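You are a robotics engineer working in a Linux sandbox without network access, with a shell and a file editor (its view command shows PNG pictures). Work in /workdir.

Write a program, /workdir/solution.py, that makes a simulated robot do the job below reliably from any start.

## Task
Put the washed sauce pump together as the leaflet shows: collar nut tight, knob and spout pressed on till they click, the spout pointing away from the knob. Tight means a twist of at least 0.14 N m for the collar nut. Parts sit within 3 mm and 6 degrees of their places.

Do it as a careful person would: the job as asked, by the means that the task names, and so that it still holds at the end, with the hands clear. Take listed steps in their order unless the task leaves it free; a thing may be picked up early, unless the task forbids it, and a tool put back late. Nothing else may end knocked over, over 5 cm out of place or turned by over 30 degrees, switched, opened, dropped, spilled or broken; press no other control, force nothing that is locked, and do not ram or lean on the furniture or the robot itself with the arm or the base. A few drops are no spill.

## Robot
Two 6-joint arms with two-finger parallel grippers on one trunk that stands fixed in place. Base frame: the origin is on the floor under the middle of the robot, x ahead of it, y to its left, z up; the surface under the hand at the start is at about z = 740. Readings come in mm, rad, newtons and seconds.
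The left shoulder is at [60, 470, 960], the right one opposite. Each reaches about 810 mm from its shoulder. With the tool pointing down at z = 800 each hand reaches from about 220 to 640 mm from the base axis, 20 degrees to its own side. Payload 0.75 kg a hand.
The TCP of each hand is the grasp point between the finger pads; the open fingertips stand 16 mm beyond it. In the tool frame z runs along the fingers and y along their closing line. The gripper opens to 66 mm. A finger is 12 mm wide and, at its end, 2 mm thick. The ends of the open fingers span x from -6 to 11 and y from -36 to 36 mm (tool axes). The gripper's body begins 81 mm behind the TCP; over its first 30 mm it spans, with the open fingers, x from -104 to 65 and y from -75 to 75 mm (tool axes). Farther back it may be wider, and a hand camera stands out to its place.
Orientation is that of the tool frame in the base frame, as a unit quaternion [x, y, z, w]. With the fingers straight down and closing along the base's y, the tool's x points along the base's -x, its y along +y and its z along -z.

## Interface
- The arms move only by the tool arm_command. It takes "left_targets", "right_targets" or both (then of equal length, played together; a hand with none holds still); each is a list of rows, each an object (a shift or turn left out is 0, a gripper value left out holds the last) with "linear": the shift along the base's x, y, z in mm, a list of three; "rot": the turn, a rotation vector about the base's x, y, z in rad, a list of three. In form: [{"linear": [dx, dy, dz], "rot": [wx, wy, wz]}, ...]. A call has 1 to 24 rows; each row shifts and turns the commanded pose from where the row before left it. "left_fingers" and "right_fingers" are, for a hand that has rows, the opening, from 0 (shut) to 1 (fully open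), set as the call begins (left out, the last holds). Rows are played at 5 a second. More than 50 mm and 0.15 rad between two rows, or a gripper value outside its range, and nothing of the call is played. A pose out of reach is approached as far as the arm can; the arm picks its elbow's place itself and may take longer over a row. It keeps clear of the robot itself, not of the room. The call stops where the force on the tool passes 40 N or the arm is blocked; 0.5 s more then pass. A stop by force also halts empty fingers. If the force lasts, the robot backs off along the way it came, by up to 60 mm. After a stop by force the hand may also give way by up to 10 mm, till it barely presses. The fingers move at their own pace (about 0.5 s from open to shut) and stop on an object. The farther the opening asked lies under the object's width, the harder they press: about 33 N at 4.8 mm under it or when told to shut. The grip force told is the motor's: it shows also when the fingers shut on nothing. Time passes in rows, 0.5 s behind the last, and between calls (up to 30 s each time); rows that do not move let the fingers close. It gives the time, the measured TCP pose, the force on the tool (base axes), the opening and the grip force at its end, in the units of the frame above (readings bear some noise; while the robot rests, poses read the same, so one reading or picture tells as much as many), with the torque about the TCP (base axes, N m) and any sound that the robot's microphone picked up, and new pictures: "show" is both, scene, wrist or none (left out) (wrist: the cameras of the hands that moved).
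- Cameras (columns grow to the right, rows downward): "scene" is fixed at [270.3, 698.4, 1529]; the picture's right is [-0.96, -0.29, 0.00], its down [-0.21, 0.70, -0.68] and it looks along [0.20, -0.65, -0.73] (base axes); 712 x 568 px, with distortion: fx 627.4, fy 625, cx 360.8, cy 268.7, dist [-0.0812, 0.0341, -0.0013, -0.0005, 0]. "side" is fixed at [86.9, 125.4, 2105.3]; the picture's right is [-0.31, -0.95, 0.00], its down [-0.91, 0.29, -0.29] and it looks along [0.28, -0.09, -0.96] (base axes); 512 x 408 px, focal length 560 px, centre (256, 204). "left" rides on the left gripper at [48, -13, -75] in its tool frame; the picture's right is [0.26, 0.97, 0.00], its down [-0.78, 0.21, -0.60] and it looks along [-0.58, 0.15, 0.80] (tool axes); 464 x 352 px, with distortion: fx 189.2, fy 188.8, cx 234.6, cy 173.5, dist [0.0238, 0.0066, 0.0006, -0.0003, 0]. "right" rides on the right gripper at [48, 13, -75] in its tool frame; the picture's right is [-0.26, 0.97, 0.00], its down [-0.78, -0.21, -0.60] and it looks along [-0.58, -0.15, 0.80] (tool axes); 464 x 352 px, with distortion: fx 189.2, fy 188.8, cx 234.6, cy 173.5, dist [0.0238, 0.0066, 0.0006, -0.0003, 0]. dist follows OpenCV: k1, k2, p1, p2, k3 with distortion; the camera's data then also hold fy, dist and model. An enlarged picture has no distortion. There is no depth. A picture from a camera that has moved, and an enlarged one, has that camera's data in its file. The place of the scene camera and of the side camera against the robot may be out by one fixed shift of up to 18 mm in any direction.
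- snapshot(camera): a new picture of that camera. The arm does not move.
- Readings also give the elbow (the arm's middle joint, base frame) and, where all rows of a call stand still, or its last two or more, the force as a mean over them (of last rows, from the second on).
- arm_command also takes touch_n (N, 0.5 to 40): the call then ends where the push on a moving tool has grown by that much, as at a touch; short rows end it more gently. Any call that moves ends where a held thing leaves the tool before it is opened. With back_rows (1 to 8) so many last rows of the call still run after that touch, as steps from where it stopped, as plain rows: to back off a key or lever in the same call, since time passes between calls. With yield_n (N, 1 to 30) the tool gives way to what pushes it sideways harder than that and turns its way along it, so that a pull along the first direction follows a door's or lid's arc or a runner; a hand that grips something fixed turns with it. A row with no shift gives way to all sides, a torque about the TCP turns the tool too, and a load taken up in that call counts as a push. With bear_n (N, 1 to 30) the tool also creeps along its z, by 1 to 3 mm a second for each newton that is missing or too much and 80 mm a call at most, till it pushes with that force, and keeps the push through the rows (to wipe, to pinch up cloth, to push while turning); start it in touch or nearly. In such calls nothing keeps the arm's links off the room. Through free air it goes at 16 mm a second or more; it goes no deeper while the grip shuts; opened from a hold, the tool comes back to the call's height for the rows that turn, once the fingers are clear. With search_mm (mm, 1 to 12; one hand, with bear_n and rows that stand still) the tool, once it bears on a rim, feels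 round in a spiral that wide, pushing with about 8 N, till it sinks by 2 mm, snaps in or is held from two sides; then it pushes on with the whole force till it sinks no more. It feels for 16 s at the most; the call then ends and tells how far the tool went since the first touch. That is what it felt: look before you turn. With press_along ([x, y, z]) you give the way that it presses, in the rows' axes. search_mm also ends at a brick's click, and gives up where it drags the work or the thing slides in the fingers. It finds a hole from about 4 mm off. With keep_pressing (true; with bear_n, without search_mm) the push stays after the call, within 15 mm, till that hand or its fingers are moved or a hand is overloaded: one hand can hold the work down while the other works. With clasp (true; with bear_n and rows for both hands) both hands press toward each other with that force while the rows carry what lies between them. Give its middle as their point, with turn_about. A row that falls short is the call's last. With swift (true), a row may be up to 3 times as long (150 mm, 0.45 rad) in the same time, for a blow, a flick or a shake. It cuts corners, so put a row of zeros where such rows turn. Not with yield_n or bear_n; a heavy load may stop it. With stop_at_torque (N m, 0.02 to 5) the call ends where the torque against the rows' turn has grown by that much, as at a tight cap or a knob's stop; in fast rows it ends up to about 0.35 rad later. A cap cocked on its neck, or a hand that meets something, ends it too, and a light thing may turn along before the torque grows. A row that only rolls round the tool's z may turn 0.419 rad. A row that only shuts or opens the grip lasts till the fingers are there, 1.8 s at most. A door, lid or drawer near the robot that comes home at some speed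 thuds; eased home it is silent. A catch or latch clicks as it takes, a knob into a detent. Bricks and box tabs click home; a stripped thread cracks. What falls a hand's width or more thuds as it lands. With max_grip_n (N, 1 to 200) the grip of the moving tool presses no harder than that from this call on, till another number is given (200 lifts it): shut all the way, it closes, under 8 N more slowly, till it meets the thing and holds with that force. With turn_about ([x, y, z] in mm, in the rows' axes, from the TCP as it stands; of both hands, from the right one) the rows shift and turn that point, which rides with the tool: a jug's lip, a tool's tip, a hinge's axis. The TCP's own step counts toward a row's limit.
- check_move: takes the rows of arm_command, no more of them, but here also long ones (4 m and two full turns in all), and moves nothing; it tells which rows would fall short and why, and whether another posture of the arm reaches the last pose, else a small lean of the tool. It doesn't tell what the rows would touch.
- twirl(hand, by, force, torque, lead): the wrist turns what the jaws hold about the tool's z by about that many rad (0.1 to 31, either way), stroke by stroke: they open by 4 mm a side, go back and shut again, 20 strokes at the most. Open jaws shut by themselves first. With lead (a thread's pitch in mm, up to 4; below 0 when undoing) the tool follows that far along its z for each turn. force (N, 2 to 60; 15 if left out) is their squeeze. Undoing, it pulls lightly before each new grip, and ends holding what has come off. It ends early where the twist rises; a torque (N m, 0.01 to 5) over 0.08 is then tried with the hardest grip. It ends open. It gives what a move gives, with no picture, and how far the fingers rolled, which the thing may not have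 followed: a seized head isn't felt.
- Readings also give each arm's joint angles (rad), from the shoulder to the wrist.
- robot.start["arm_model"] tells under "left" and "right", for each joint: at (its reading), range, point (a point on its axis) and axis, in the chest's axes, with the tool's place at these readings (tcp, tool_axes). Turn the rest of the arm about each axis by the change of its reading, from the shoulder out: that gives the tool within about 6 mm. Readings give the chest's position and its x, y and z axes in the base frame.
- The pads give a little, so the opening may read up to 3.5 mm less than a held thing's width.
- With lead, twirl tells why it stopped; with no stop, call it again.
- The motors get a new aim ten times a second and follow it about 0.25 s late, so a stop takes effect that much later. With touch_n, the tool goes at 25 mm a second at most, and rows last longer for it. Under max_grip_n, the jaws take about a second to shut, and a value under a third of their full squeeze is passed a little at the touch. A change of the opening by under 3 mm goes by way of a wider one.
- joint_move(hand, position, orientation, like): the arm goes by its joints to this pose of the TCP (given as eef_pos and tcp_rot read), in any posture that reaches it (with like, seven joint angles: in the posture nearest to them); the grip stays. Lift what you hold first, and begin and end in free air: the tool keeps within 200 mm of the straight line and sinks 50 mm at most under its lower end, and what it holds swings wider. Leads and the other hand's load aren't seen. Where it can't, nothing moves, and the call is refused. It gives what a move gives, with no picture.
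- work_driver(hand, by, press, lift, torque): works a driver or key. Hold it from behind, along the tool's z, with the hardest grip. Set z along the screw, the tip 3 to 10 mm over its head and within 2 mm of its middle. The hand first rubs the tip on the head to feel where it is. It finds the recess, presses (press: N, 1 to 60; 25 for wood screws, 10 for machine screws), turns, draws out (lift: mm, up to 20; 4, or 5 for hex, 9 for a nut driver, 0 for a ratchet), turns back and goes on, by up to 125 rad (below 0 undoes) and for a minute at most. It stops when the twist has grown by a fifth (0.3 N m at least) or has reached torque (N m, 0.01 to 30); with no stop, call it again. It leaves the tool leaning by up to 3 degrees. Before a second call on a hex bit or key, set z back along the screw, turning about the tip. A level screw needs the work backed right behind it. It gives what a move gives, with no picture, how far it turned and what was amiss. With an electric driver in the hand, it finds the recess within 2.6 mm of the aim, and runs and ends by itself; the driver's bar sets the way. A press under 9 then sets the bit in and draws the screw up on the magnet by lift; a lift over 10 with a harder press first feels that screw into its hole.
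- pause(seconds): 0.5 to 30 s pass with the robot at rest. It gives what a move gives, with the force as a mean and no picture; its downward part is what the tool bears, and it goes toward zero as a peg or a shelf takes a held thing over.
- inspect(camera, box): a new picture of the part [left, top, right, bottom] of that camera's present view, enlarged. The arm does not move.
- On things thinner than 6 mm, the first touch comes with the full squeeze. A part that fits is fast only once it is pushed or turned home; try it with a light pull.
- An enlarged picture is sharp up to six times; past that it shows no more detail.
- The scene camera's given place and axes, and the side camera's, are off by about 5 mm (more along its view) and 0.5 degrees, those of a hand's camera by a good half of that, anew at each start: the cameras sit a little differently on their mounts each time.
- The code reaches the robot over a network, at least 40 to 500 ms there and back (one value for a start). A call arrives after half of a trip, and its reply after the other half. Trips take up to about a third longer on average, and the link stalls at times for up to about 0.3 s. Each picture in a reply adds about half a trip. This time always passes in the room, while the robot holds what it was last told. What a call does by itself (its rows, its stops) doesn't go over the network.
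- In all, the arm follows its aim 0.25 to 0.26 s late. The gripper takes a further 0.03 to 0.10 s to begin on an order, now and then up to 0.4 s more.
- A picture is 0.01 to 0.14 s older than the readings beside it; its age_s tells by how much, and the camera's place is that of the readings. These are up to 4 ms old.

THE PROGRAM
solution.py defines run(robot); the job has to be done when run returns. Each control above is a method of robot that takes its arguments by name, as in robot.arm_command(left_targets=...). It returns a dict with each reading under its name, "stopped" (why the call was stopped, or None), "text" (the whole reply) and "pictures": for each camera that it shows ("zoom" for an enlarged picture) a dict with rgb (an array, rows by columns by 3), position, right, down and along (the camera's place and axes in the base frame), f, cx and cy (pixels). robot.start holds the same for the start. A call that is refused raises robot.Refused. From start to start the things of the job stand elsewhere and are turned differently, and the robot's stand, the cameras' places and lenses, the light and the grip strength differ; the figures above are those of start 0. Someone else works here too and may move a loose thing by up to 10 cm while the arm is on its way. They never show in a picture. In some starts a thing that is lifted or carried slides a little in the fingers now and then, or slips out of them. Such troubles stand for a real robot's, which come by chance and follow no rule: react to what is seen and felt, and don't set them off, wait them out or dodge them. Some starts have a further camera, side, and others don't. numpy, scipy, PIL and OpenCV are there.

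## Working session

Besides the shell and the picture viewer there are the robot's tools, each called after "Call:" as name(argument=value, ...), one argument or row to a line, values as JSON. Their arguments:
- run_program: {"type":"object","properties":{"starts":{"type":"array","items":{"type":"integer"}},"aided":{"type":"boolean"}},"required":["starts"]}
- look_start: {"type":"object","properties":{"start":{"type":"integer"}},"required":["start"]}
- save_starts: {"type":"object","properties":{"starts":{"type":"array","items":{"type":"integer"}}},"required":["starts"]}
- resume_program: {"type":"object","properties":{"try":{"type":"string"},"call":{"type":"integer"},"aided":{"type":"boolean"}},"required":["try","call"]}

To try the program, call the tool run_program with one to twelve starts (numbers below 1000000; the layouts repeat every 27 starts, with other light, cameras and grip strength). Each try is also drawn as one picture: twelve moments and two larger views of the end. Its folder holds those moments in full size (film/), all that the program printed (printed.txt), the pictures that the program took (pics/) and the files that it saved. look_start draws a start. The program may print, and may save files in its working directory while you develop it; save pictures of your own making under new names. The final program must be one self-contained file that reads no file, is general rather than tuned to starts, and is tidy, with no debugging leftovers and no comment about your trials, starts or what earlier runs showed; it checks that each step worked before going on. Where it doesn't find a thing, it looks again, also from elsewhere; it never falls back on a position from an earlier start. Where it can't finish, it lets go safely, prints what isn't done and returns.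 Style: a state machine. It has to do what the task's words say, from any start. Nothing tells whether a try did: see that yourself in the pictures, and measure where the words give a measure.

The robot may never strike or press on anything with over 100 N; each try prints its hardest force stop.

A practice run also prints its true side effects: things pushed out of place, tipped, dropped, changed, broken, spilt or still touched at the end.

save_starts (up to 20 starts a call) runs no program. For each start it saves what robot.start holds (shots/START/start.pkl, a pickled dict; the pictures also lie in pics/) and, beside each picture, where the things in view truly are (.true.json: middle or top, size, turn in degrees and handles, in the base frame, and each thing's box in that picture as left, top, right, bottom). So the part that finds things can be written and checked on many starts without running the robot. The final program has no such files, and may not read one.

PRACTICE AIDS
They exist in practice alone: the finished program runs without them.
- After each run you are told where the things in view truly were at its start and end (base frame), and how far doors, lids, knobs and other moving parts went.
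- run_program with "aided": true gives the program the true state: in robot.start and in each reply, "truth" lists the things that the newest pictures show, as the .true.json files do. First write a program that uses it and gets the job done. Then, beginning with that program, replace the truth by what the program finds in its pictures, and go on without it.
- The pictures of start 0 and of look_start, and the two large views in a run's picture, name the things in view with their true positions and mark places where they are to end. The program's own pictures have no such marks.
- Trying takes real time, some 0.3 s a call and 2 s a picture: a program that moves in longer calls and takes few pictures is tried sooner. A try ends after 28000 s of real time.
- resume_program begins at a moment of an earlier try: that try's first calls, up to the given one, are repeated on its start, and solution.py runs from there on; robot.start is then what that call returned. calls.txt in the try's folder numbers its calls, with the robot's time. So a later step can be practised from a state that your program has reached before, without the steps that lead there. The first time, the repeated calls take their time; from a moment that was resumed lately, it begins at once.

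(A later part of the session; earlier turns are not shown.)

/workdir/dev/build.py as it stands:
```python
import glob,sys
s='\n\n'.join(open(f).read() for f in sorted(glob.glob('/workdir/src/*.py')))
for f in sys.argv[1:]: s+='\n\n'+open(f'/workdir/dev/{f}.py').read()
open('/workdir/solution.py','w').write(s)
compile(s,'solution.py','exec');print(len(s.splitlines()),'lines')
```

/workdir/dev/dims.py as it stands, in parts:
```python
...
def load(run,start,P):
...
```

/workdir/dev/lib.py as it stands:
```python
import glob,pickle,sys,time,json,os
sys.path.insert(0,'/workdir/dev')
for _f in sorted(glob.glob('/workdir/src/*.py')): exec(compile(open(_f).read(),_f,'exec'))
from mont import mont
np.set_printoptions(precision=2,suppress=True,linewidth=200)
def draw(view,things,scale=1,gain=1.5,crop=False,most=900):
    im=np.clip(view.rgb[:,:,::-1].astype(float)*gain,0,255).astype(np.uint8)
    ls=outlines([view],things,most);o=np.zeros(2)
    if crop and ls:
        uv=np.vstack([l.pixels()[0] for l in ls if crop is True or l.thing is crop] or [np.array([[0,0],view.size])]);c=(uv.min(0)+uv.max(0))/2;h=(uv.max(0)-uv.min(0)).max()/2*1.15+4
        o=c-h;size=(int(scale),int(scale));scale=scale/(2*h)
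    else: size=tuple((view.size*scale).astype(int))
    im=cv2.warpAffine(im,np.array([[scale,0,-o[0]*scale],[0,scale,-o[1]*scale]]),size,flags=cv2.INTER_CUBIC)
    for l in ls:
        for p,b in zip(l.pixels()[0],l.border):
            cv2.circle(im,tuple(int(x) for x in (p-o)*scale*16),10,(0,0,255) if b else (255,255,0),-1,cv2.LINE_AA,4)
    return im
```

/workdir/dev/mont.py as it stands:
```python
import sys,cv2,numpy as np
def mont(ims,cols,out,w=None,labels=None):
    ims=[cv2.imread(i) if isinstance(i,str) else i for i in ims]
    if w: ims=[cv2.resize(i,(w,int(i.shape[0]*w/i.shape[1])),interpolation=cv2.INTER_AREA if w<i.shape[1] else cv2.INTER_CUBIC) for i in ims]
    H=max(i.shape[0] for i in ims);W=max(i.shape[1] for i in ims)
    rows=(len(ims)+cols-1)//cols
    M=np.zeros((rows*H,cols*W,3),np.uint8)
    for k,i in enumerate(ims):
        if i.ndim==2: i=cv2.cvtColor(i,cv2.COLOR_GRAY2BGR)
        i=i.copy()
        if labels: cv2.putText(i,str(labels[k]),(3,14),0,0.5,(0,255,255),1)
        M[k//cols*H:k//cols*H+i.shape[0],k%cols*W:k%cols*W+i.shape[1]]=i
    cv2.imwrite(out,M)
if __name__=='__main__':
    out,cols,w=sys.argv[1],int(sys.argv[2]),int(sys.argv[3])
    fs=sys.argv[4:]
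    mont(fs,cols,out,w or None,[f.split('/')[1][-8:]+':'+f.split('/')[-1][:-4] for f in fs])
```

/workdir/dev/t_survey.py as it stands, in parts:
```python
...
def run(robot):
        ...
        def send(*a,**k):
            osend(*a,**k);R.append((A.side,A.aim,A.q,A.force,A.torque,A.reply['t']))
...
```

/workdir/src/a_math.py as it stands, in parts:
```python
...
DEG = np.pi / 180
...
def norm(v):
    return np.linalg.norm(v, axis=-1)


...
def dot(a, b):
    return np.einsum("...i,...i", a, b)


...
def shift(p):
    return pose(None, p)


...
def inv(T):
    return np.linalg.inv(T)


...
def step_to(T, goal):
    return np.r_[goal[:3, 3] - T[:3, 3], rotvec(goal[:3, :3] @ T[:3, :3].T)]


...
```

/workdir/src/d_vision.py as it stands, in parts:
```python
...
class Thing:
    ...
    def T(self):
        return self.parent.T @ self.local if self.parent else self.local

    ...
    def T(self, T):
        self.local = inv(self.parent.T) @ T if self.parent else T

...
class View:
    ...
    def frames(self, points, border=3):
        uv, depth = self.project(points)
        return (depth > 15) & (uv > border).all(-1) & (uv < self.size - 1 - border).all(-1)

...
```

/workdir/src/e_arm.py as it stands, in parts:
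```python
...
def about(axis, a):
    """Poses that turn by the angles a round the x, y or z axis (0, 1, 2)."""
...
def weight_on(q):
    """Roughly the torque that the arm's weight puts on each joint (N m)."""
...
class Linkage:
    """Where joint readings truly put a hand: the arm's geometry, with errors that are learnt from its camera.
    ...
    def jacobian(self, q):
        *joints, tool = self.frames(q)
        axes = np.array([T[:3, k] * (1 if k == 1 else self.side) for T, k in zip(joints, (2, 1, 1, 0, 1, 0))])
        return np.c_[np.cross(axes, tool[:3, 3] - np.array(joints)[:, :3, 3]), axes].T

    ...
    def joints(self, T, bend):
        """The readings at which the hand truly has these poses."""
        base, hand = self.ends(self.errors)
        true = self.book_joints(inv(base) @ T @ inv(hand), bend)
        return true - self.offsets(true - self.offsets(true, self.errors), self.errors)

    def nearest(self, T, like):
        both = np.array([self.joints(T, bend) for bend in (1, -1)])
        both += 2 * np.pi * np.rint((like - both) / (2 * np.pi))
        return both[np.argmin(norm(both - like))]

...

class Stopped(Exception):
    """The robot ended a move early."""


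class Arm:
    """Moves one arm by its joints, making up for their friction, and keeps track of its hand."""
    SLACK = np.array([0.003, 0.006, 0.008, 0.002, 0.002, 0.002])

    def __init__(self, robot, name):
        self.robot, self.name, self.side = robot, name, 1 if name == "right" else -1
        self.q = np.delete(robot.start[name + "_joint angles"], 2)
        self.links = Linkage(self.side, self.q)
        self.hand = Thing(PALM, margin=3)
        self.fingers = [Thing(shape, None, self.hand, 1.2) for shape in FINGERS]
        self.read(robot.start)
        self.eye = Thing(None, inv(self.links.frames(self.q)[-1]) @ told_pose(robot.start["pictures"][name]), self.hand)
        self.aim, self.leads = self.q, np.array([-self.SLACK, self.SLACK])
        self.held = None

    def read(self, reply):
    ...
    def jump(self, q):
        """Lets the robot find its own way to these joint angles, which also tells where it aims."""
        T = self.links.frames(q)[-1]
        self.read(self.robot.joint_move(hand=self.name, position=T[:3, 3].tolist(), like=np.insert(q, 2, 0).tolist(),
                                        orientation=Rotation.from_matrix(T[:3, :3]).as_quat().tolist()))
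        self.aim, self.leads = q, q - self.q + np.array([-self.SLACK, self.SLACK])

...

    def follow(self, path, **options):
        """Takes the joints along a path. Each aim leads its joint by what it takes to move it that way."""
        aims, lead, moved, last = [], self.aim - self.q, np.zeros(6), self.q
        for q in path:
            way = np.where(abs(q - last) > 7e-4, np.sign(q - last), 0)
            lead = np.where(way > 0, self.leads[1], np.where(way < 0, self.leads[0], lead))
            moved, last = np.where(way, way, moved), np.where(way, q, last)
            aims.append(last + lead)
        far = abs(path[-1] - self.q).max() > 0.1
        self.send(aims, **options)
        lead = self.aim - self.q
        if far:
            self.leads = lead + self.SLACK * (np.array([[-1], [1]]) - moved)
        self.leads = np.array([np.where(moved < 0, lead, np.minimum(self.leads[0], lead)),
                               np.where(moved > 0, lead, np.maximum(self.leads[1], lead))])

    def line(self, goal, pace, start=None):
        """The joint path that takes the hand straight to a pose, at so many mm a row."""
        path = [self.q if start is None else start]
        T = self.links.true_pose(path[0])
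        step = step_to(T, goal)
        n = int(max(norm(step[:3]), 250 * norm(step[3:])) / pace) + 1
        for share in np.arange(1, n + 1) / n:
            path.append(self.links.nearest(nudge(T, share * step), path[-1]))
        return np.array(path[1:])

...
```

```bash
cd /workdir; ls runs; head -42 runs/008_start0/log.txt; cat runs/008_start14/log.txt
```

```text
002_start0
003_start0
005_start2
006_start2
006_start32
007_start2
008_start0
008_start10
008_start12
008_start14
008_start15
008_start4
008_start5
008_start9
[ 0.5  -0.9   2.25  0.    1.5   0.  ] 2.2 2.2585363388061523
[ 0.5  -0.9   2.25  0.    1.5   0.  ] 4.3 4.05651593208313
[1235 1058] 10.355847597122192
[1418 1037] 16.884630918502808
at 400 20 [ 1.13 -2.9   4.3 ] [  7.  -1. -17.  -9.  -6.  11.]
  creep [  6.  -4. -15.  -9.  -3.  11.]
  creep [  6.  -4. -14.  -9.  -3.  11.]
   (0, 0, -30) [ 0.6 -0.2  0.7] [-0.2 -0.1  2.6] [ 1.3 -0.2  2. ] [-0.2  1.2 -1.2] [[-4, -21, -15, -9, -7, -2], [6, -5, -2, -1, -1, 11]]
   (3, 0, 0) [-0.8  0.5 -1.8] [ 0.5 -0.8  2.1] [0.9 0.5 0.2] [ 0.7  1.  -0.3] [[-5, -22, -18, -9, -5, -1], [6, -4, -2, 0, 1, 6]]
   (0, 3, 0) [ 0.3 -0.4 -0.2] [[-6, -20, -18, -9, -4, -3], [6, -4, -4, 4, 1, 6]]
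   (-3, -3, 0) [ 0.5 -1.4 -0.2] [-1.2  1.3 -0.4] [ 0.8 -0.5  1.1] [-0.3 -1.4  0.2] [[-6, -24, -19, -6, -12, 6], [6, -2, -1, 1, -5, 11]]
   (0, 0, -8) [0.9 0.9 0.4] [-0.1  0.8  1.4] [-1.2 -1.1 -0.4] [-0.9  0.2 -1.6] [[-3, -24, -18, 2, 0, -2], [3, -4, -6, 2, 0, -2]]
   (0, 0, 20) [ 1.3 -0.2 -0.3] [ 0.1  0.6 -1.3] [ 0.1  0.9 -0.4] [-0.1  0.2  0.7] [[-5, -19, -20, -4, -1, -1], [3, -4, -6, 0, 4, 2]]
at 670 38 [ 0.13 -3.4   5.8 ] [  6.  -6. -30.  -4.   1.   5.]
  creep [  5.  -8. -24.  -2.   1.   5.]
  creep [  5. -10. -23.  -2.   0.   5.]
   (0, 0, -30) [-0.9  0.9 -0.5] [0.3 0.7 2.8] [ 0.9 -0.8  4.7] [-1.4  2.5 -4. ] [[-2, -32, -13, -6, -11, -2], [6, -11, -4, -2, -2, 8]]
   (3, 0, 0) [ 1.9  2.2 -1.9] [-1.   1.3 -1.3] [-0.6 -0.9  1.4] [ 2.2 -0.4  3. ] [[-6, -32, -18, -5, -6, -6], [3, -8, -4, 0, -6, 9]]
   (0, 3, 0) [-0.5 -1.5  6.8] [-1.1 -0.6 -2.2] [ 0.9  0.8 -2.7] [1.9 0.7 3.5] [[-6, -36, -26, -3, -3, -1], [2, -6, -7, -3, 4, 0]]
   (-3, -3, 0) [-1.1 -0.7 -2.3] [-0.5 -0.1 -3.2] [0.5 0.4 3.8] [-0.5 -0.2  4.4] [[-3, -41, -27, -10, -5, 4], [4, -10, -2, -2, -2, 4]]
   (0, 0, -8) [-0.5 -1.1 -0.4] [-0.8  0.1 -1.6] [-0.8  1.7 -0.9] [-0.2  0.4  0.8] [[-3, -42, -17, 0, -3, 0], [4, -13, -4, 0, 0, 0]]
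   (0, 0, 20) [ 1.  -0.7  1.2] [-0.2  0.2 -3.2] [-1.1 -1.2 -1.1] [ 1.3 -0.4  2.3] [[-2, -41, -22, -8, -1, -1], [5, -9, -9, -1, -1, 5]]
at 540 10 [-1.79  0.72 -4.81] [ -2. -34.  -7.   3.   5.  -6.]
  creep [ -2. -33.  -9.   3.   3.  -6.]
  creep [ -2. -32. -10.   3.   4.  -6.]
   (0, 0, -30) [ 0.2  1.1 -8.4] [-0.4 -0.7 -0.4] [-0.2 -0.3  1.6] [-0.9 -0.1  0.3] [[-2, -36, -19, -5, 0, -2], [7, -9, -5, -4, 1, 7]]
   (3, 0, 0) [ 1.1 -0.5 -0.7] [-0.1  0.5  0.5] [[-5, -36, -21, -5, -1, 0], [7, -8, -5, 2, -1, 4]]
   (0, 3, 0) [-0.9 -0.8 -0.1] [0.2 0.2 0.2] [[0, -34, -21, -5, 3, 0], [7, -8, -8, -4, 3, 4]]
   (-3, -3, 0) [-0.6  0.3 -0.3] [[0, -34, -21, -3, -2, 0], [6, -8, -8, -3, 3, 10]]
   (0, 0, -8) [-1.2  0.8 -2. ] [0.9 0.2 1.3] [ 0.6 -0.6  1.8] [0.4 0.6 1.3] [[-1, -39, -19, -3, -5, 2], [6, -11, -5, -3, -1, 6]]
   (0, 0, 20) [-0.4  0.7 -1.8] [-0.8  0.3 -0.8] [-0.6  0.2  0.5] [ 0.8 -0.7  0.1] [[-2, -33, -16, -4, -5, -7], [6, -12, -1, 2, 3, 6]]
at 480 -20 [ 0.16  0.77 -0.41] [ -3. -12. -14.   1.   3.  -3.]
  creep [ -1. -13. -11.  -1.   1.  -3.]
  creep [ -1. -14. -11.  -1.   2.  -3.]
   (0, 0, -30) [ 0.7 -1.   0.2] [ 1.1 -2.7  3.9] [ 0.5 -0.6  1.2] [0.5 0.9 1.3] [[-4, -34, -18, -3, -3, 1], [3, -8, -9, 3, 6, 8]]
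   (3, 0, 0) [ 0.4 -1.6  0.3] [-0.1 -1.   0.2] [-1.6  2.   1.1] [ 0.9 -0.1  0.1] [[-3, -34, -29, -4, 7, 0], [4, -3, -10, 1, 7, 6]]
   (0, 3, 0) [ 0.2 -1.1 -0.6] [-0.6 -0.8 -0.7] [-0.6 -0.8  3.9] [-1.1  1.  -1.7] [[-3, -38, -18, -2, 2, -1], [8, -6, -5, -2, 2, 6]]
   (-3, -3, 0) [ 0.2  1.7 -2.4] [1.1 0.1 0.9] [-0.5 -0.6  1.8] [-1.2  0.1  0.4] [[-3, -39, -18, -1, 1, -1], [6, -7, -4, 2, 3, 2]]
   (0, 0, -8) [0.2 0.6 0.5] [ 1.1 -0.3  2.4] [-1.  -0.2  0.4] [-1.9 -0.2 -2.6] [[-2, -36, -15, 0, 7, -1], [7, -10, -6, 0, 7, 4]]
   (0, 0, 20) [ 1.3 -1.1  1.2] [ 0.7  0.7 -3.3] [ 0.2 -0.6 -0.2] [[-2, -31, -24, 0, 3, -1], [6, -7, -6, 0, 6, 11]]
at 400 20 [-0.39  4.7   5.41] [  8.  -7. -16.  -2.  -7.  -1.]
  creep [  5.  -8. -13.  -0.  -5.  -1.]
[ 0.5  -0.9   2.25  0.    1.5   0.  ] 2.1 1.8262879848480225
[ 0.5  -0.9   2.25  0.    1.5   0.  ] 4.2 3.534285545349121
[1228  933] 8.875256299972534
[1405 1074] 14.894700765609741
```

```bash
cd /workdir && cat > /tmp/t.py <<'E'
import sys,time; sys.path.insert(0,'/workdir/dev')
from lib import *
ims=[]
for run in('008_start0','008_start9'):
  R=pickle.load(open(f'runs/{run}/moves.pkl','rb'))
  for side in(-1,1):
    r=[x for x in R if x[0]==side];L=Linkage(side,r[0][2])
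    aim=np.array([x[1] for x in r])*1e3;q=np.array([x[2] for x in r])*1e3
    tau=np.array([L.jacobian(x[2]).T@np.r_[x[3]/1e3,x[4]] for x in r]);w=weight_on(q/1e3)
    o=[]
    for j in range(6):
        A=np.c_[(aim-q)[:,j]/1e3,w[:,j],np.ones(len(q))];c=np.linalg.lstsq(A,-tau[:,j],rcond=None)[0];o.append(f"{c} {np.std(A@c+tau[:,j]):.2f}")
    print(*o,sep=' | ')
    if side==-1 and run[-1]=='0':
        for j in (0,1,2,4):
            im=np.full((400,650,3),255,np.uint8);s=slice(24,43);m=q[s,j].mean()
            for y in range(0,400,25): cv2.line(im,(0,y),(650,y),(220,220,220))
            for a,c in((aim,(255,0,0)),(q,(0,0,255))):
                p=np.c_[np.arange(19)*35+10,150-(a[s,j]-m)*5].astype(np.int32);cv2.polylines(im,[p],False,c,1,cv2.LINE_AA)
                for u in p: cv2.circle(im,tuple(int(k) for k in u),2,c,-1)
            ims.append(im)
mont(ims,2,'v/a.png')
E
python3 /tmp/t.py
```

```text
[44.38  0.   -0.01] 0.42 | [27.41  0.05 -0.2 ] 1.01 | [181.82   0.56   0.03] 1.30 | [ 5.66  0.1  -0.01] 0.13 | [-68.64  -0.55  -0.02] 1.43 | [ 5.93  0.   -0.02] 0.04
[38.11  0.    0.05] 0.41 | [17.78  0.02 -0.04] 1.00 | [183.72  -0.98   5.45] 1.26 | [ 1.59 -0.08  0.01] 0.13 | [-58.07  -0.44  -0.1 ] 1.52 | [ 8.4  0.  -0. ] 0.06
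[28.06  0.    0.  ] 0.38 | [18.12 -0.04  0.41] 1.16 | [201.39   1.37  -3.5 ] 1.25 | [-1.55 -0.24  0.01] 0.15 | [-118.2    -0.81   -0.1 ] 1.54 | [ 5.29  0.   -0.01] 0.04
[46.34  0.    0.02] 0.37 | [26.12  0.05 -0.08] 0.94 | [168.93   0.55  -1.26] 1.42 | [-0.86  0.18  0.02] 0.13 | [-43.15  -0.05  -0.15] 1.49 | [ 4.58  0.   -0.01] 0.04
```

View /workdir/v/a.png

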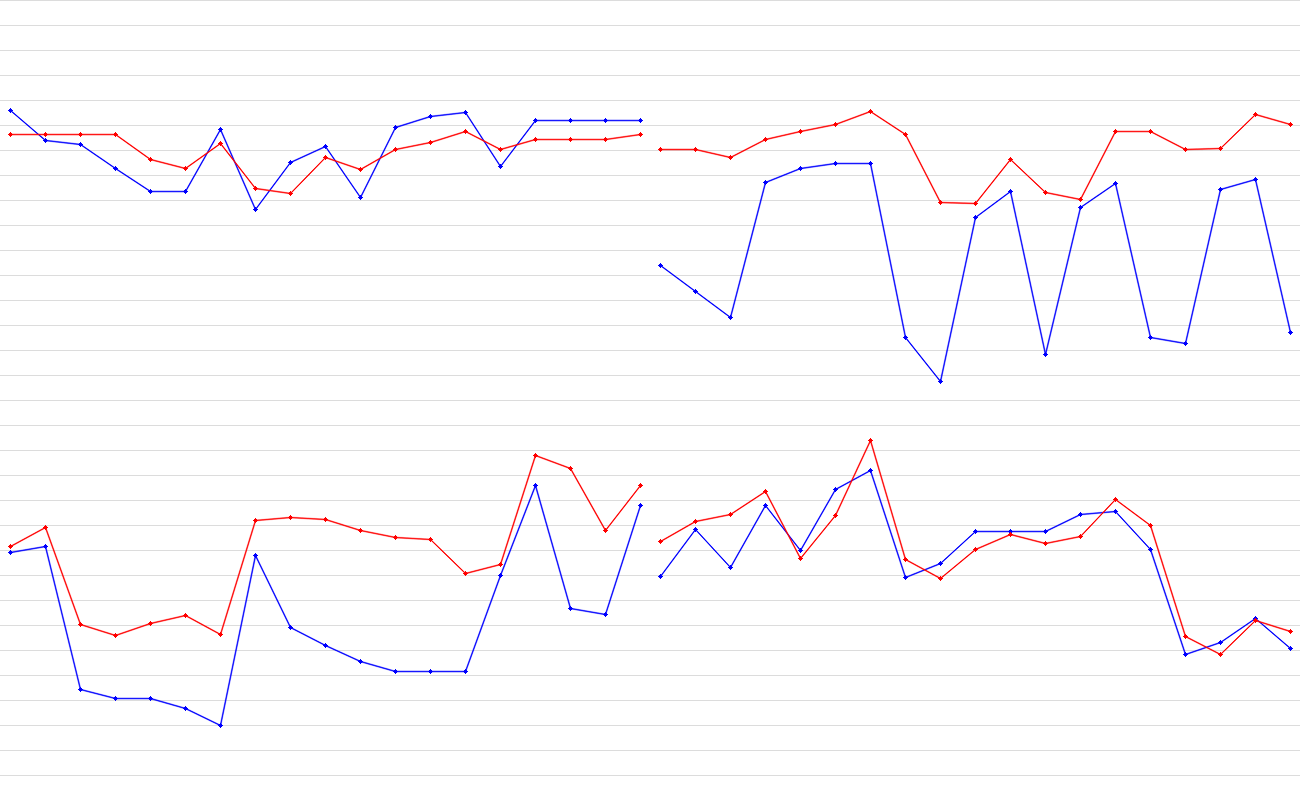

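```bash
cd /workdir && cat > dev/t_id.py <<'E'
import pickle,time,os
np.set_printoptions(precision=1,suppress=True,linewidth=250)
def run(robot):
    log=open('log.txt','w')
    def P(*a): print(*a,file=log,flush=True)
    arms=[Arm(robot,h) for h in('left','right')]
    for A in arms: A.jump(np.array([.5,-.9,2.25,0,1.5,0]))
    A=arms[0];az=A.side*.75;r=670;tilt=38
    T=shift(A.links.shoulder+[r*np.cos(az),r*np.sin(az),-10])@about(2,az+.3)@about(1,np.pi-tilt*DEG)
    q=A.links.nearest(T,A.q);A.follow(np.linspace(A.q,q,int(abs(q-A.q).sum()/.14)+2)[1:])
    P(A.reply['text'])
    a0=A.aim.copy();D=[]
    for j,n,st in((0,8,2),(1,13,3),(2,11,3),(4,7,2)):
        for sg in(1,-1):
            o=[];q0=A.q.copy()
            for i in range(n):
                A.send([A.aim+np.eye(6)[j]*sg*st*1e-3]);o.append((A.q-q0)*1e3);D.append((A.aim,A.q,A.force,A.torque))
            o=np.array(o);P(j,sg*st,o[:,j],'others',abs(o).max(0))
    J=inv(A.links.jacobian(q));up=J@np.r_[0,0,25,0,0,0];p0=A.hand.T[:3,3]
    for d in((0,0),(0,0),(0,0),(0,0),(1,0),(2,0),(2,1),(2,2),(-2,-2),(0,0)):
        a=a0+J@np.r_[d,0,0,0,0];u=up+[.012,0,0,.015,0,.015]
        A.send([a+u*k for k in(.5,1,1,.75,.5,.3,.15,.05,0)]);P('again',d,A.hand.T[:3,3]-p0,(A.aim-A.q)*1e3)
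    amp=np.array([8,22,16,8,8,10])*1e-3
    for d in((0,0),(0,0),(2,0),(2,2),(-2,-2),(0,0)):
        a=a0+J@np.r_[d,0,0,0,0]
        A.send([a+amp*k for k in(1,-.9,.8,-.7,.6,-.5,.4,-.3,0)]);P('dither',d,A.hand.T[:3,3]-p0,(A.aim-A.q)*1e3)
    for i in range(4):
        A.send([A.aim]);P('still',A.hand.T[:3,3]-p0,(A.aim-A.q)*1e3,A.force)
    try: A.send([A.aim+up*k for k in range(1,4)],touch_n=.5)
    except Stopped as e: P(e,A.reply['text'])
    for i in range(2):
        A.send([A.aim]);P('still',A.hand.T[:3,3]-p0,(A.aim-A.q)*1e3,A.force)
    pickle.dump(D,open('moves.pkl','wb'))
E
python3 dev/build.py t_id
```

```text
891 lines
```

Call:
run_program(
  starts=[0],
  aided=true,
)

```text
start 0: the program ran to its end; ended at 123 s after 105 calls; force stops 0; side effects: none; picture: runs/009_start0/film.png
truly, at the start (base frame, mm): pump body middle [448.0, -167.0, 808.0], turned -40.0 degrees; jar lid middle [524.0, 284.0, 768.0], turned 103.0 degrees; valve ball middle [390.0, -42.0, 766.0], turned 90.0 degrees; valve ball middle [390.0, -95.0, 766.0], turned 90.0 degrees; pump spring middle [529.0, 161.0, 774.0], turned 3.0 degrees; pump plunger middle [310.0, 368.0, 787.0], turned 118.0 degrees; portion ring middle [590.0, -123.0, 758.0], turned -50.0 degrees; portion ring middle [317.0, 142.0, 746.0], turned 1.0 degrees; collar nut middle [316.0, 47.0, 760.0], turned -180.0 degrees; plunger knob middle [287.0, 216.0, 751.0], turned -90.0 degrees; pump spout middle [610.0, 49.0, 764.0], turned -89.0 degrees; sauce jar middle [525.0, 50.0, 799.0], turned -90.0 degrees; draining board middle [475.0, 50.0, 757.0], turned -90.0 degrees
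truly, at the end (base frame, mm): pump body middle [448.0, -167.0, 808.0], turned -40.0 degrees; jar lid middle [524.0, 284.0, 768.0], turned 103.0 degrees; valve ball middle [390.0, -42.0, 766.0], turned 90.0 degrees; valve ball middle [390.0, -95.0, 766.0], turned 90.0 degrees; pump spring middle [529.0, 161.0, 774.0], turned 3.0 degrees; pump plunger middle [310.0, 368.0, 787.0], turned 118.0 degrees; portion ring middle [590.0, -123.0, 758.0], turned -50.0 degrees; portion ring middle [317.0, 142.0, 746.0], turned 1.0 degrees; collar nut middle [316.0, 47.0, 760.0], turned -180.0 degrees; plunger knob middle [287.0, 216.0, 751.0], turned -90.0 degrees; pump spout middle [610.0, 49.0, 764.0], turned -89.0 degrees; sauce jar middle [525.0, 50.0, 799.0], turned -90.0 degrees; draining board middle [475.0, 50.0, 757.0], turned -90.0 degrees; leaflet middle [855.0, 59.0, 873.0], turned -80.0 degrees; folded teal t-shirt middle [478.0, -514.0, 769.0], turned -89.0 degrees; folded teal t-shirt middle [495.0, -509.0, 749.0], turned -91.0 degrees
```

```bash
cd /workdir && cat runs/009_start0/log.txt | cut -c1-400 | grep -v '^right_\|^chest'
```

```text
t: 12.5
left_eef_pos: [550.1, 15.9, 937.2]
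left_tcp_rot: [0.214, 0.924, -0.065, 0.309]
left_wrist_force: [-9.7, 9.8, -0.7]
left_ft_torque: [0.08, 0.11, -0.01]
left_gripper_width: 66.0
left_grasp_force: 0.1
left_joint angles: [0.813, 0.801, 0.0, 0.866, -0.286, 0.888, 0.471]
left_elbow: [237.0, 284.0, 1125.9]
left joints allow a turn about the tool's z of: [3.491, -2.443]
0 2 [-0.1  3.7  4.6  7.6 10.8 11.1 11.6 14.7] others [14.7  3.5  7.2  9.1  6.8  9. ]
0 -2 [ 0.  -0.  -0.1 -0.3 -1.5 -1.2 -3.4 -5.4] others [5.4 1.  1.5 7.1 5.4 4. ]
1 3 [ 0.   0.4  0.4 15.  15.  20.5 20.  20.5 27.6 28.  28.3 34.  34. ] others [ 3.6 34.   8.   7.1 15.7  2. ]
1 -3 [ 0.3  0.3  0.   0.8  0.5  0.   0.   0.   0.   0.  -1.  -1.4 -5.8] others [ 0.   5.8  9.4  7.  11.4  0. ]
2 3 [ 2.3 13.5 15.3 14.9 22.2 24.3 25.3 30.5 31.2 35.5 37.3] others [ 1.   9.6 37.3  4.9 11.9  2. ]
2 -3 [ -1.9  -2.5  -6.6  -6.5  -6.7 -13.5 -13.2 -13.4 -25.5 -25.1 -25.8] others [ 0.4  2.9 25.8  3.1  7.9  2. ]
4 2 [-0.5  9.5  6.5  2.8  1.2  4.5  4.6] others [0.5 1.5 6.8 4.9 9.5 2. ]
4 -2 [-0.1 -0.1  3.6  5.9  5.9  9.3  0.9] others [ 0.3  1.5 12.   4.9  9.3  0. ]
again (0, 0) [-1.3 -4.   5.9] [ -6.3 -27.    3.6  -3.8 -10.9  -0. ]
again (0, 0) [-1.6 -2.7  0.7] [ -4.7 -27.  -12.   -3.9   0.7  -2. ]
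again (0, 0) [-0.3 -1.8  3.2] [ -2.7 -26.   -6.3  -3.5  -4.    5. ]
again (0, 0) [-0.6 -1.3  2.6] [ -3.1 -24.7 -10.3  -0.7  -3.9  -0. ]
again (1, 0) [ 0.1 -2.2  5.2] [ -2.  -20.7 -10.  -10.9  -1.3   7.2]
again (2, 0) [ 0.1 -2.4  8.1] [ -3.9 -16.7  -7.8  -9.5  -8.    1.5]
again (2, 1) [ 0.9 -1.9  6.1] [ -5.6 -19.6 -11.5   1.4   1.4  -2.8]
again (2, 2) [ 1.  -0.1  2.7] [ -2.2 -23.5 -12.4  -9.2   1.3   5.8]
again (-2, -2) [-2.5 -4.3  5.1] [ -1.5 -22.2  -8.  -11.4  -0.9   8.1]
again (0, 0) [-0.  -0.7  4.2] [ -1.6 -22.3 -10.3  -1.8  -3.9   2. ]
dither (0, 0) [-0.1  0.6 -0.9] [ -0.7 -22.  -27.3   3.4  10.1  -2. ]
dither (0, 0) [ 1.4 -0.3  4.1] [ -0.7 -21.  -15.8   5.3   6.2  -4. ]
dither (2, 0) [ 0.7 -0.4  4.3] [ -3.3 -17.  -19.7   1.7  -0.9  -3.5]
dither (2, 2) [ 1.4  2.9 -2.7] [ -0.8 -23.5 -28.7   1.9   8.3  -1.2]
dither (-2, -2) [-2.2  0.4 -2.5] [  0.4 -22.  -30.1   4.6   4.9  -5.9]
dither (0, 0) [-1.4  0.4 -0.9] [ -2.7 -21.2 -27.3   3.4   5.1  -4. ]
still [-1.3  0.3 -0.6] [ -2.7 -21.5 -26.    3.4   4.3  -4. ] [-5.7  4.6 -2.8]
still [-1.2  0.2 -0.3] [ -2.7 -21.3 -25.6   3.4   4.7  -4. ] [-4.9  5.5 -2.3]
still [-1.2  0.2 -0.2] [ -2.7 -21.  -25.7   3.5   4.4  -4. ] [-3.7  5.  -3. ]
still [-1.6  0.4 -0.2] [ -2.7 -21.  -24.5   1.5   0.5  -4. ] [-4.7  6.3 -1.9]
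stopped in row 1 (left hand): the force on the tool changed by as much as was asked; the commanded pose now lies on the row's line, as far along as the tool got t: 121.4
left_eef_pos: [548.6, 13.2, 932.3]
left_tcp_rot: [0.215, 0.925, -0.065, 0.306]
left_wrist_force: [-0.6, -0.3, 0.4]
left_ft_torque: [0.02, 0.07, 0.04]
left_gripper_width: 66.0
left_grasp_force: 0.2
left_joint angles: [0.819, 0.812, 0.0, 0.862, -0.29, 0.887, 0.476]
left_elbow: [236.9, 281.0, 1122.9]
left joints allow a turn about the tool's z of: [3.491, -2.443]
stopped in row 1 (left hand): the force on the tool changed by as much as was asked; the commanded pose now lies on the row's line, as far along as the tool got
still [-0.3 -1.9  4.4] [ 0.   0.  -0.5 -0.1 10.5  0. ] [ 4.1 -3.8  1.7]
still [-0.3 -1.8  4.3] [ 0.   0.  -0.7 -0.1 10.5  0. ] [ 2.8 -3.8  0.8]
```

```bash
cd /workdir && cat > /tmp/t.py <<'E'
import sys,time; sys.path.insert(0,'/workdir/dev')
from lib import *
D=pickle.load(open(f'runs/009_start0/moves.pkl','rb'));L=Linkage(-1,D[0][1])
aim,q,F,M=[np.array(x) for x in zip(*D)]
e=np.array([step_to(L.frames(a)[-1],L.frames(b)[-1]) for a,b in zip(aim,q)]);Rz=about(2,-.81)[:3,:3]
def plot(Ys,sc,title):
    im=np.full((230,1300,3),255,np.uint8)
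    for y in range(15,230,25): cv2.line(im,(0,y),(1300,y),(220,220,220) if y!=115 else (0,0,0))
    for x in np.cumsum([8,8,13,13,11,11,7]): cv2.line(im,(x*16+2,0),(x*16+2,230),(150,150,150))
    for a,c in zip(Ys.T,((0,0,255),(0,160,0),(255,0,0))):
        p=np.c_[np.arange(len(a))*16+10,115-a*25/sc].astype(np.int32);cv2.polylines(im,[p],False,c,1,cv2.LINE_AA)
    cv2.putText(im,f'{title} ({sc}/div)',(3,12),0,.45,(0,0,0));return im
mont([plot((aim-q)[:,:3]*1e3,8,'lead 0 1 2'),plot((aim-q)[:,3:]*1e3,4,'lead 3 4 5'),plot(e[:,:3]@Rz,5,'pos err rad tan z'),plot(F@Rz,5,'force rad tan z')],1,'v/a.png')
E
python3 /tmp/t.py
```

```text
(no output)
```

View /workdir/v/a.png

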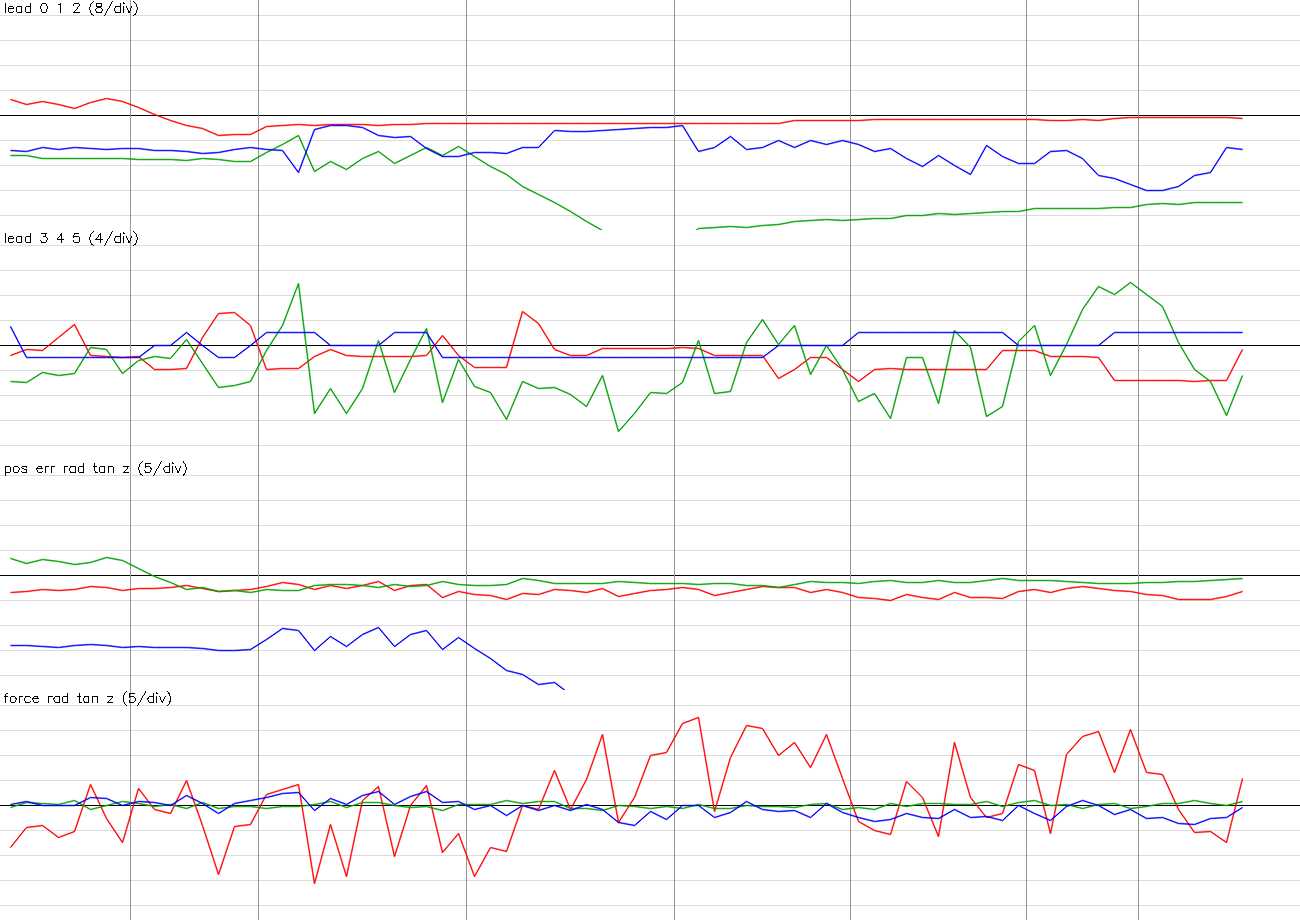

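```bash
cd /workdir && python3 - <<'E'
s=open('dev/t_id.py').read()
s=s.replace("    P(A.reply['text'])\n","").replace("A.send([A.aim+np.eye(6)[j]*sg*st*1e-3])","A.jump(A.aim+np.eye(6)[j]*sg*st*1e-3)").replace("abs(o).max(0))","abs(o).max(0),A.reply['t'])")
s=s.replace("A.send([a+u*k for k in(.5,1,1,.75,.5,.3,.15,.05,0)])","A.jump(a+u);A.jump(a)")
s=s[:s.index("    amp=")]+"""    P(A.reply['t'])
    for i in range(4):
        A.send([A.aim]);P('still',A.hand.T[:3,3]-p0,(A.aim-A.q)*1e3,A.force)
    pickle.dump(D,open('moves.pkl','wb'))
"""
open('dev/t_id2.py','w').write(s)
E
python3 dev/build.py t_id2
```

```text
883 lines
```

Call:
run_program(
  starts=[0],
  aided=true,
)

```text
start 0: the program ran to its end; ended at 98 s after 106 calls; force stops 0; side effects: none; picture: runs/010_start0/film.png
truly, at the start (base frame, mm): pump body middle [448.0, -167.0, 808.0], turned -40.0 degrees; jar lid middle [524.0, 284.0, 768.0], turned 103.0 degrees; valve ball middle [390.0, -42.0, 766.0], turned 90.0 degrees; valve ball middle [390.0, -95.0, 766.0], turned 90.0 degrees; pump spring middle [529.0, 161.0, 774.0], turned 3.0 degrees; pump plunger middle [310.0, 368.0, 787.0], turned 118.0 degrees; portion ring middle [590.0, -123.0, 758.0], turned -50.0 degrees; portion ring middle [317.0, 142.0, 746.0], turned 1.0 degrees; collar nut middle [316.0, 47.0, 760.0], turned -180.0 degrees; plunger knob middle [287.0, 216.0, 751.0], turned -90.0 degrees; pump spout middle [610.0, 49.0, 764.0], turned -89.0 degrees; sauce jar middle [525.0, 50.0, 799.0], turned -90.0 degrees; draining board middle [475.0, 50.0, 757.0], turned -90.0 degrees
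truly, at the end (base frame, mm): pump body middle [448.0, -167.0, 808.0], turned -40.0 degrees; jar lid middle [524.0, 284.0, 768.0], turned 103.0 degrees; valve ball middle [390.0, -42.0, 766.0], turned 90.0 degrees; valve ball middle [390.0, -95.0, 766.0], turned 90.0 degrees; pump spring middle [529.0, 161.0, 774.0], turned 3.0 degrees; pump plunger middle [310.0, 368.0, 787.0], turned 118.0 degrees; portion ring middle [590.0, -123.0, 758.0], turned -50.0 degrees; portion ring middle [317.0, 142.0, 746.0], turned 1.0 degrees; collar nut middle [316.0, 47.0, 760.0], turned -180.0 degrees; plunger knob middle [287.0, 216.0, 751.0], turned -90.0 degrees; pump spout middle [610.0, 49.0, 764.0], turned -89.0 degrees; sauce jar middle [525.0, 50.0, 799.0], turned -90.0 degrees; draining board middle [475.0, 50.0, 757.0], turned -90.0 degrees; leaflet middle [855.0, 59.0, 873.0], turned -80.0 degrees; folded teal t-shirt middle [478.0, -514.0, 769.0], turned -89.0 degrees; folded teal t-shirt middle [495.0, -509.0, 749.0], turned -91.0 degrees
```

```bash
cd /workdir && cat runs/010_start0/log.txt | cut -c1-400
```

```text
0 2 [ 0.7  3.7  5.7  7.4  9.7 10.7 13.3 15.8] others [15.8  4.9 11.3  8.8  8.3 11. ] 19.1
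0 -2 [ 0.5  0.5  0.3  0.  -1.1 -2.5 -6.1 -7.1] others [7.1 0.6 1.8 3.1 9.7 3. ] 25.7
1 3 [ 1.1  1.2  1.1 12.3 12.9 12.8 15.  17.3 19.6 22.  24.  26.9 30. ] others [ 3.  30.  11.2  5.1 10.3  2. ] 36.4
1 -3 [ 0.  -0.1  1.   1.   1.   1.   0.   0.  -0.  -0.4 -0.3 -1.  -4. ] others [ 0.1  4.   9.7  2.  19.3  3. ] 47.0
2 3 [-0.4 13.7 13.2 13.3 15.3 19.  18.6 27.4 31.3 31.7 32.5] others [ 1.3  8.9 32.5  4.3 12.2  2. ] 56.1
2 -3 [  0.4  -0.4  -0.4 -10.4 -10.5 -13.5 -13.5 -14.8 -24.1 -36.5 -36.5] others [ 0.5  1.8 36.5  7.1 22.4  5. ] 65.2
4 2 [ 0.  -0.8 -3.  -3.  -2.7 11.  10. ] others [ 0.4  2.2  7.8  9.1 11.   2. ] 71.0
4 -2 [ 0.   0.   0.  -8.  -8.  -8.  -2.8] others [0.4 0.5 4.6 4.2 8.  2. ] 76.8
again (0, 0) [-0.6 -3.3  2.2] [ -3.8 -28.2  -3.5  -5.7  -6.2   9. ]
again (0, 0) [-0.6 -3.4  0.3] [ -3.  -28.  -10.6  -7.7   2.6   5. ]
again (0, 0) [-0.3 -3.9  5.3] [ -4.1 -28.    5.7  -7.7 -12.9   5. ]
again (0, 0) [-0.3 -3.5  4.4] [ -4.7 -27.    0.3  -1.9  -8.9   2. ]
again (1, 0) [ 0.8 -4.   8.5] [ -4.  -22.5   3.9  -6.9 -10.6   4.2]
again (2, 0) [ 1.9 -4.  10.9] [ -3.3 -19.7   6.1 -10.3 -12.7   8.5]
again (2, 1) [ 1.8 -3.2  6. ] [ -3.2 -22.8  -4.   -9.4  -0.7  11.2]
again (2, 2) [ 1.4 -1.8  5.4] [ -2.7 -26.7   4.6 -14.3 -12.7  10.8]
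again (-2, -2) [-2.3 -5.6  4.7] [ -4.6 -25.6  -2.3  -2.1  -5.7   2.1]
again (0, 0) [-0.5 -3.3  4. ] [ -4.7 -25.   -5.3  -1.1  -4.7  -2. ]
94.9
still [-0.3 -3.4  3.6] [ -4.4 -25.   -7.3  -0.9  -0.8  -2. ] [ 4.6 -5.1  0.1]
still [-0.2 -3.3  3.7] [ -4.2 -24.8  -7.3  -0.9  -0.9  -2. ] [ 3.3 -5.3  0.6]
still [-0.2 -3.3  3.7] [ -4.1 -24.8  -7.3  -0.9  -0.9  -2. ] [ 3.5 -4.4 -0.3]
still [-0.3 -3.1  3.3] [ -4.1 -24.5  -8.9  -0.8  -0.5  -2. ] [ 3.1 -4.5 -0.1]
```

```bash
cd /workdir && cat > /tmp/t.py <<'E'
import sys,time; sys.path.insert(0,'/workdir/dev')
from lib import *
for run in('008_start0','008_start9'):
  R=pickle.load(open(f'runs/{run}/moves.pkl','rb'))
  for side in(-1,1):
    r=[x for x in R if x[0]==side];L=Linkage(side,r[0][2])
    aim,q,F,M=[np.array([x[i] for x in r]) for i in(1,2,3,4)];w=weight_on(q)
    Js=np.array([L.jacobian(x) for x in q]);Js[:,:3]/=1e3
    for name,Pi in(('pv',np.linalg.pinv(Js[:,:3].transpose(0,2,1))),):
        A=np.concatenate([Pi*(aim-q)[:,None],(Pi*w[:,None])[:,:,1:3],Pi[:,:,1:3]],2).reshape(-1,10);c=np.linalg.lstsq(A,-F.ravel(),rcond=1e-9)[0];print(name,c,np.std(A@c+F.ravel()).round(2))
    d=np.diff(q,axis=0);da=np.diff(aim,axis=0);o=[]
    for j in range(6):
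        m=(abs(d[:,j])>.003)&(d[:,j]*da[:,j]>0);s=np.sign(d[m,j]);ww=w[1:][m,j];y=(aim-q)[1:][m,j]*1e3
        A=np.c_[ww,s,s*abs(ww)] if j in(1,2) else np.c_[ww,s];c=np.linalg.lstsq(A,y,rcond=None)[0];o.append(f"{c.round(1)} {np.std(A@c-y):.1f}")
    print('  ',*o,sep=' | ')
E
python3 /tmp/t.py
```

```text
pv [ 74.17 124.14 283.19 132.77 203.54  -0.     0.42   2.45  -1.35  -6.13] 2.81
   | [0.  3.5] 3.2 | [-2.5  4.2  1.1] 2.4 | [-3.2 12.2 -1.1] 4.4 | [-12.6   0.8] 2.7 | [-8.6  1.3] 3.8 | [0.  3.1] 4.4
pv [ 38.71 125.61 325.8  104.98 254.05   0.     0.45   1.52  -1.35  -2.82] 2.57
   | [0.  4.6] 1.9 | [-2.9  2.3  1.3] 2.9 | [-2.4 -2.6  2.7] 5.0 | [-8.8  1.1] 2.5 | [-13.2   1.9] 4.2 | [0.  3.1] 3.8
pv [ 40.16 119.33 326.68   0.65 222.05   0.     0.22   3.03  -0.1   -8.14] 2.75
   | [0. 6.] 2.2 | [-2.4  5.   1. ] 2.6 | [-2.6 11.8 -0.6] 4.9 | [-14.6   2. ] 3.3 | [-9.2  1.8] 4.3 | [0.  3.8] 4.2
pv [ 64.73 115.5  327.95 183.04 270.11  -0.     0.35   2.99  -1.28  -8.77] 2.83
   | [0.  4.1] 3.1 | [-2.9  8.3  0.8] 2.5 | [-1.3  2.3  0.9] 6.2 | [-16.   1.] 3.4 | [-11.4   0.9] 5.1 | [0.  3.4] 4.4
```

```bash
cd /workdir && python3 - <<'E'
s=open('src/e_arm.py').read()
s=s.replace('''class Stopped(Exception):''','''class Lag:
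    """How far a motor must aim past its joint to move it: sag and friction, both learnt as the arm moves."""
    SAG = np.array([0, 2.7, 2.4, 13, 10.5, 0]) / 1000
    DRAG = np.array([[4.5, 4.5, 5.5, 1.2, 1.5, 3.3], [0, 1.05, 0, 0, 0, 0]]) / 1000
    SCATTER = np.array([1.0, 2.6, 5, 3, 4.3, 4]) / 1000

    def __init__(self):
        self.learnt = np.tile([0.0, 1.0], (6, 1))
        self.doubt = np.array([np.diag([s, 0.25]) ** 2 for s in self.SCATTER])

    def terms(self, q, way):
        return np.c_[np.ones(6), way * (self.DRAG[0] + self.DRAG[1] * abs(weight_on(q)))]

    def lead(self, q, way):
        return dot(self.terms(q, way), self.learnt) - self.SAG * weight_on(q)

    def unsettle(self, much):
        self.doubt[:, 0, 0] += much * self.SCATTER ** 2

    def learn(self, q, way, lead, joints):
        terms = self.terms(q, way)
        spread_ = dot(self.doubt, terms[:, None])
        gain = joints[:, None] * spread_ / (dot(spread_, terms) + self.SCATTER ** 2)[:, None]
        self.learnt += gain * np.clip(lead - self.lead(q, way), -5 * self.SCATTER, 5 * self.SCATTER)[:, None]
        self.doubt -= gain[:, :, None] * spread_[:, None]


class Stopped(Exception):''')
s=s.replace('''    SLACK = np.array([0.003, 0.006, 0.008, 0.002, 0.002, 0.002])
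''','')
s=s.replace("self.aim, self.leads = self.q, np.array([-self.SLACK, self.SLACK])","self.aim, self.way, self.lag = self.q, np.zeros(6), Lag()")
s=s.replace("self.aim, self.leads = q, q - self.q + np.array([-self.SLACK, self.SLACK])","self.aim, self.way = q, np.zeros(6)")
a=s.index("    def follow(");b=s.index("    def line(")
s=s[:a]+'''    def follow(self, path, free=True, **options):
        """Takes the joints along a path. In free air, where they come to rest tells how they lag."""
        aims, last, driven, start = [], self.q, np.zeros(6, bool), self.q
        for q in path:
            moves = abs(q - last) > 0.5 * Lag.SCATTER
            self.way, last = np.where(moves, np.sign(q - last), self.way), np.where(moves, q, last)
            driven |= moves
            aims.append(q + self.lag.lead(q, self.way))
        self.lag.unsettle(0.05 + min(2 * norm(path[-1] - start), 1))
        self.send(aims, **options)
        if free:
            self.lag.learn(self.q, self.way, self.aim - self.q, driven)

'''+s[b:]
open('src/e_arm.py','w').write(s)
E
cat > /tmp/t.py <<'E'
import sys,time; sys.path.insert(0,'/workdir/dev')
from lib import *
ims=[]
for s,c in((5,'scene'),(5,'side'),(10,'scene'),(12,'scene')):
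    ims.append(pickle.load(open(f'runs/008_start{s}/data.pkl','rb'))['D'][c]['rgb'][:,:,::-1]);print(ims[-1].shape)
mont(ims,2,'v/a.png',750)
E
python3 /tmp/t.py
```

```text
(961, 1275, 3)
(1088, 1337, 3)
(884, 1184, 3)
(969, 1191, 3)
```

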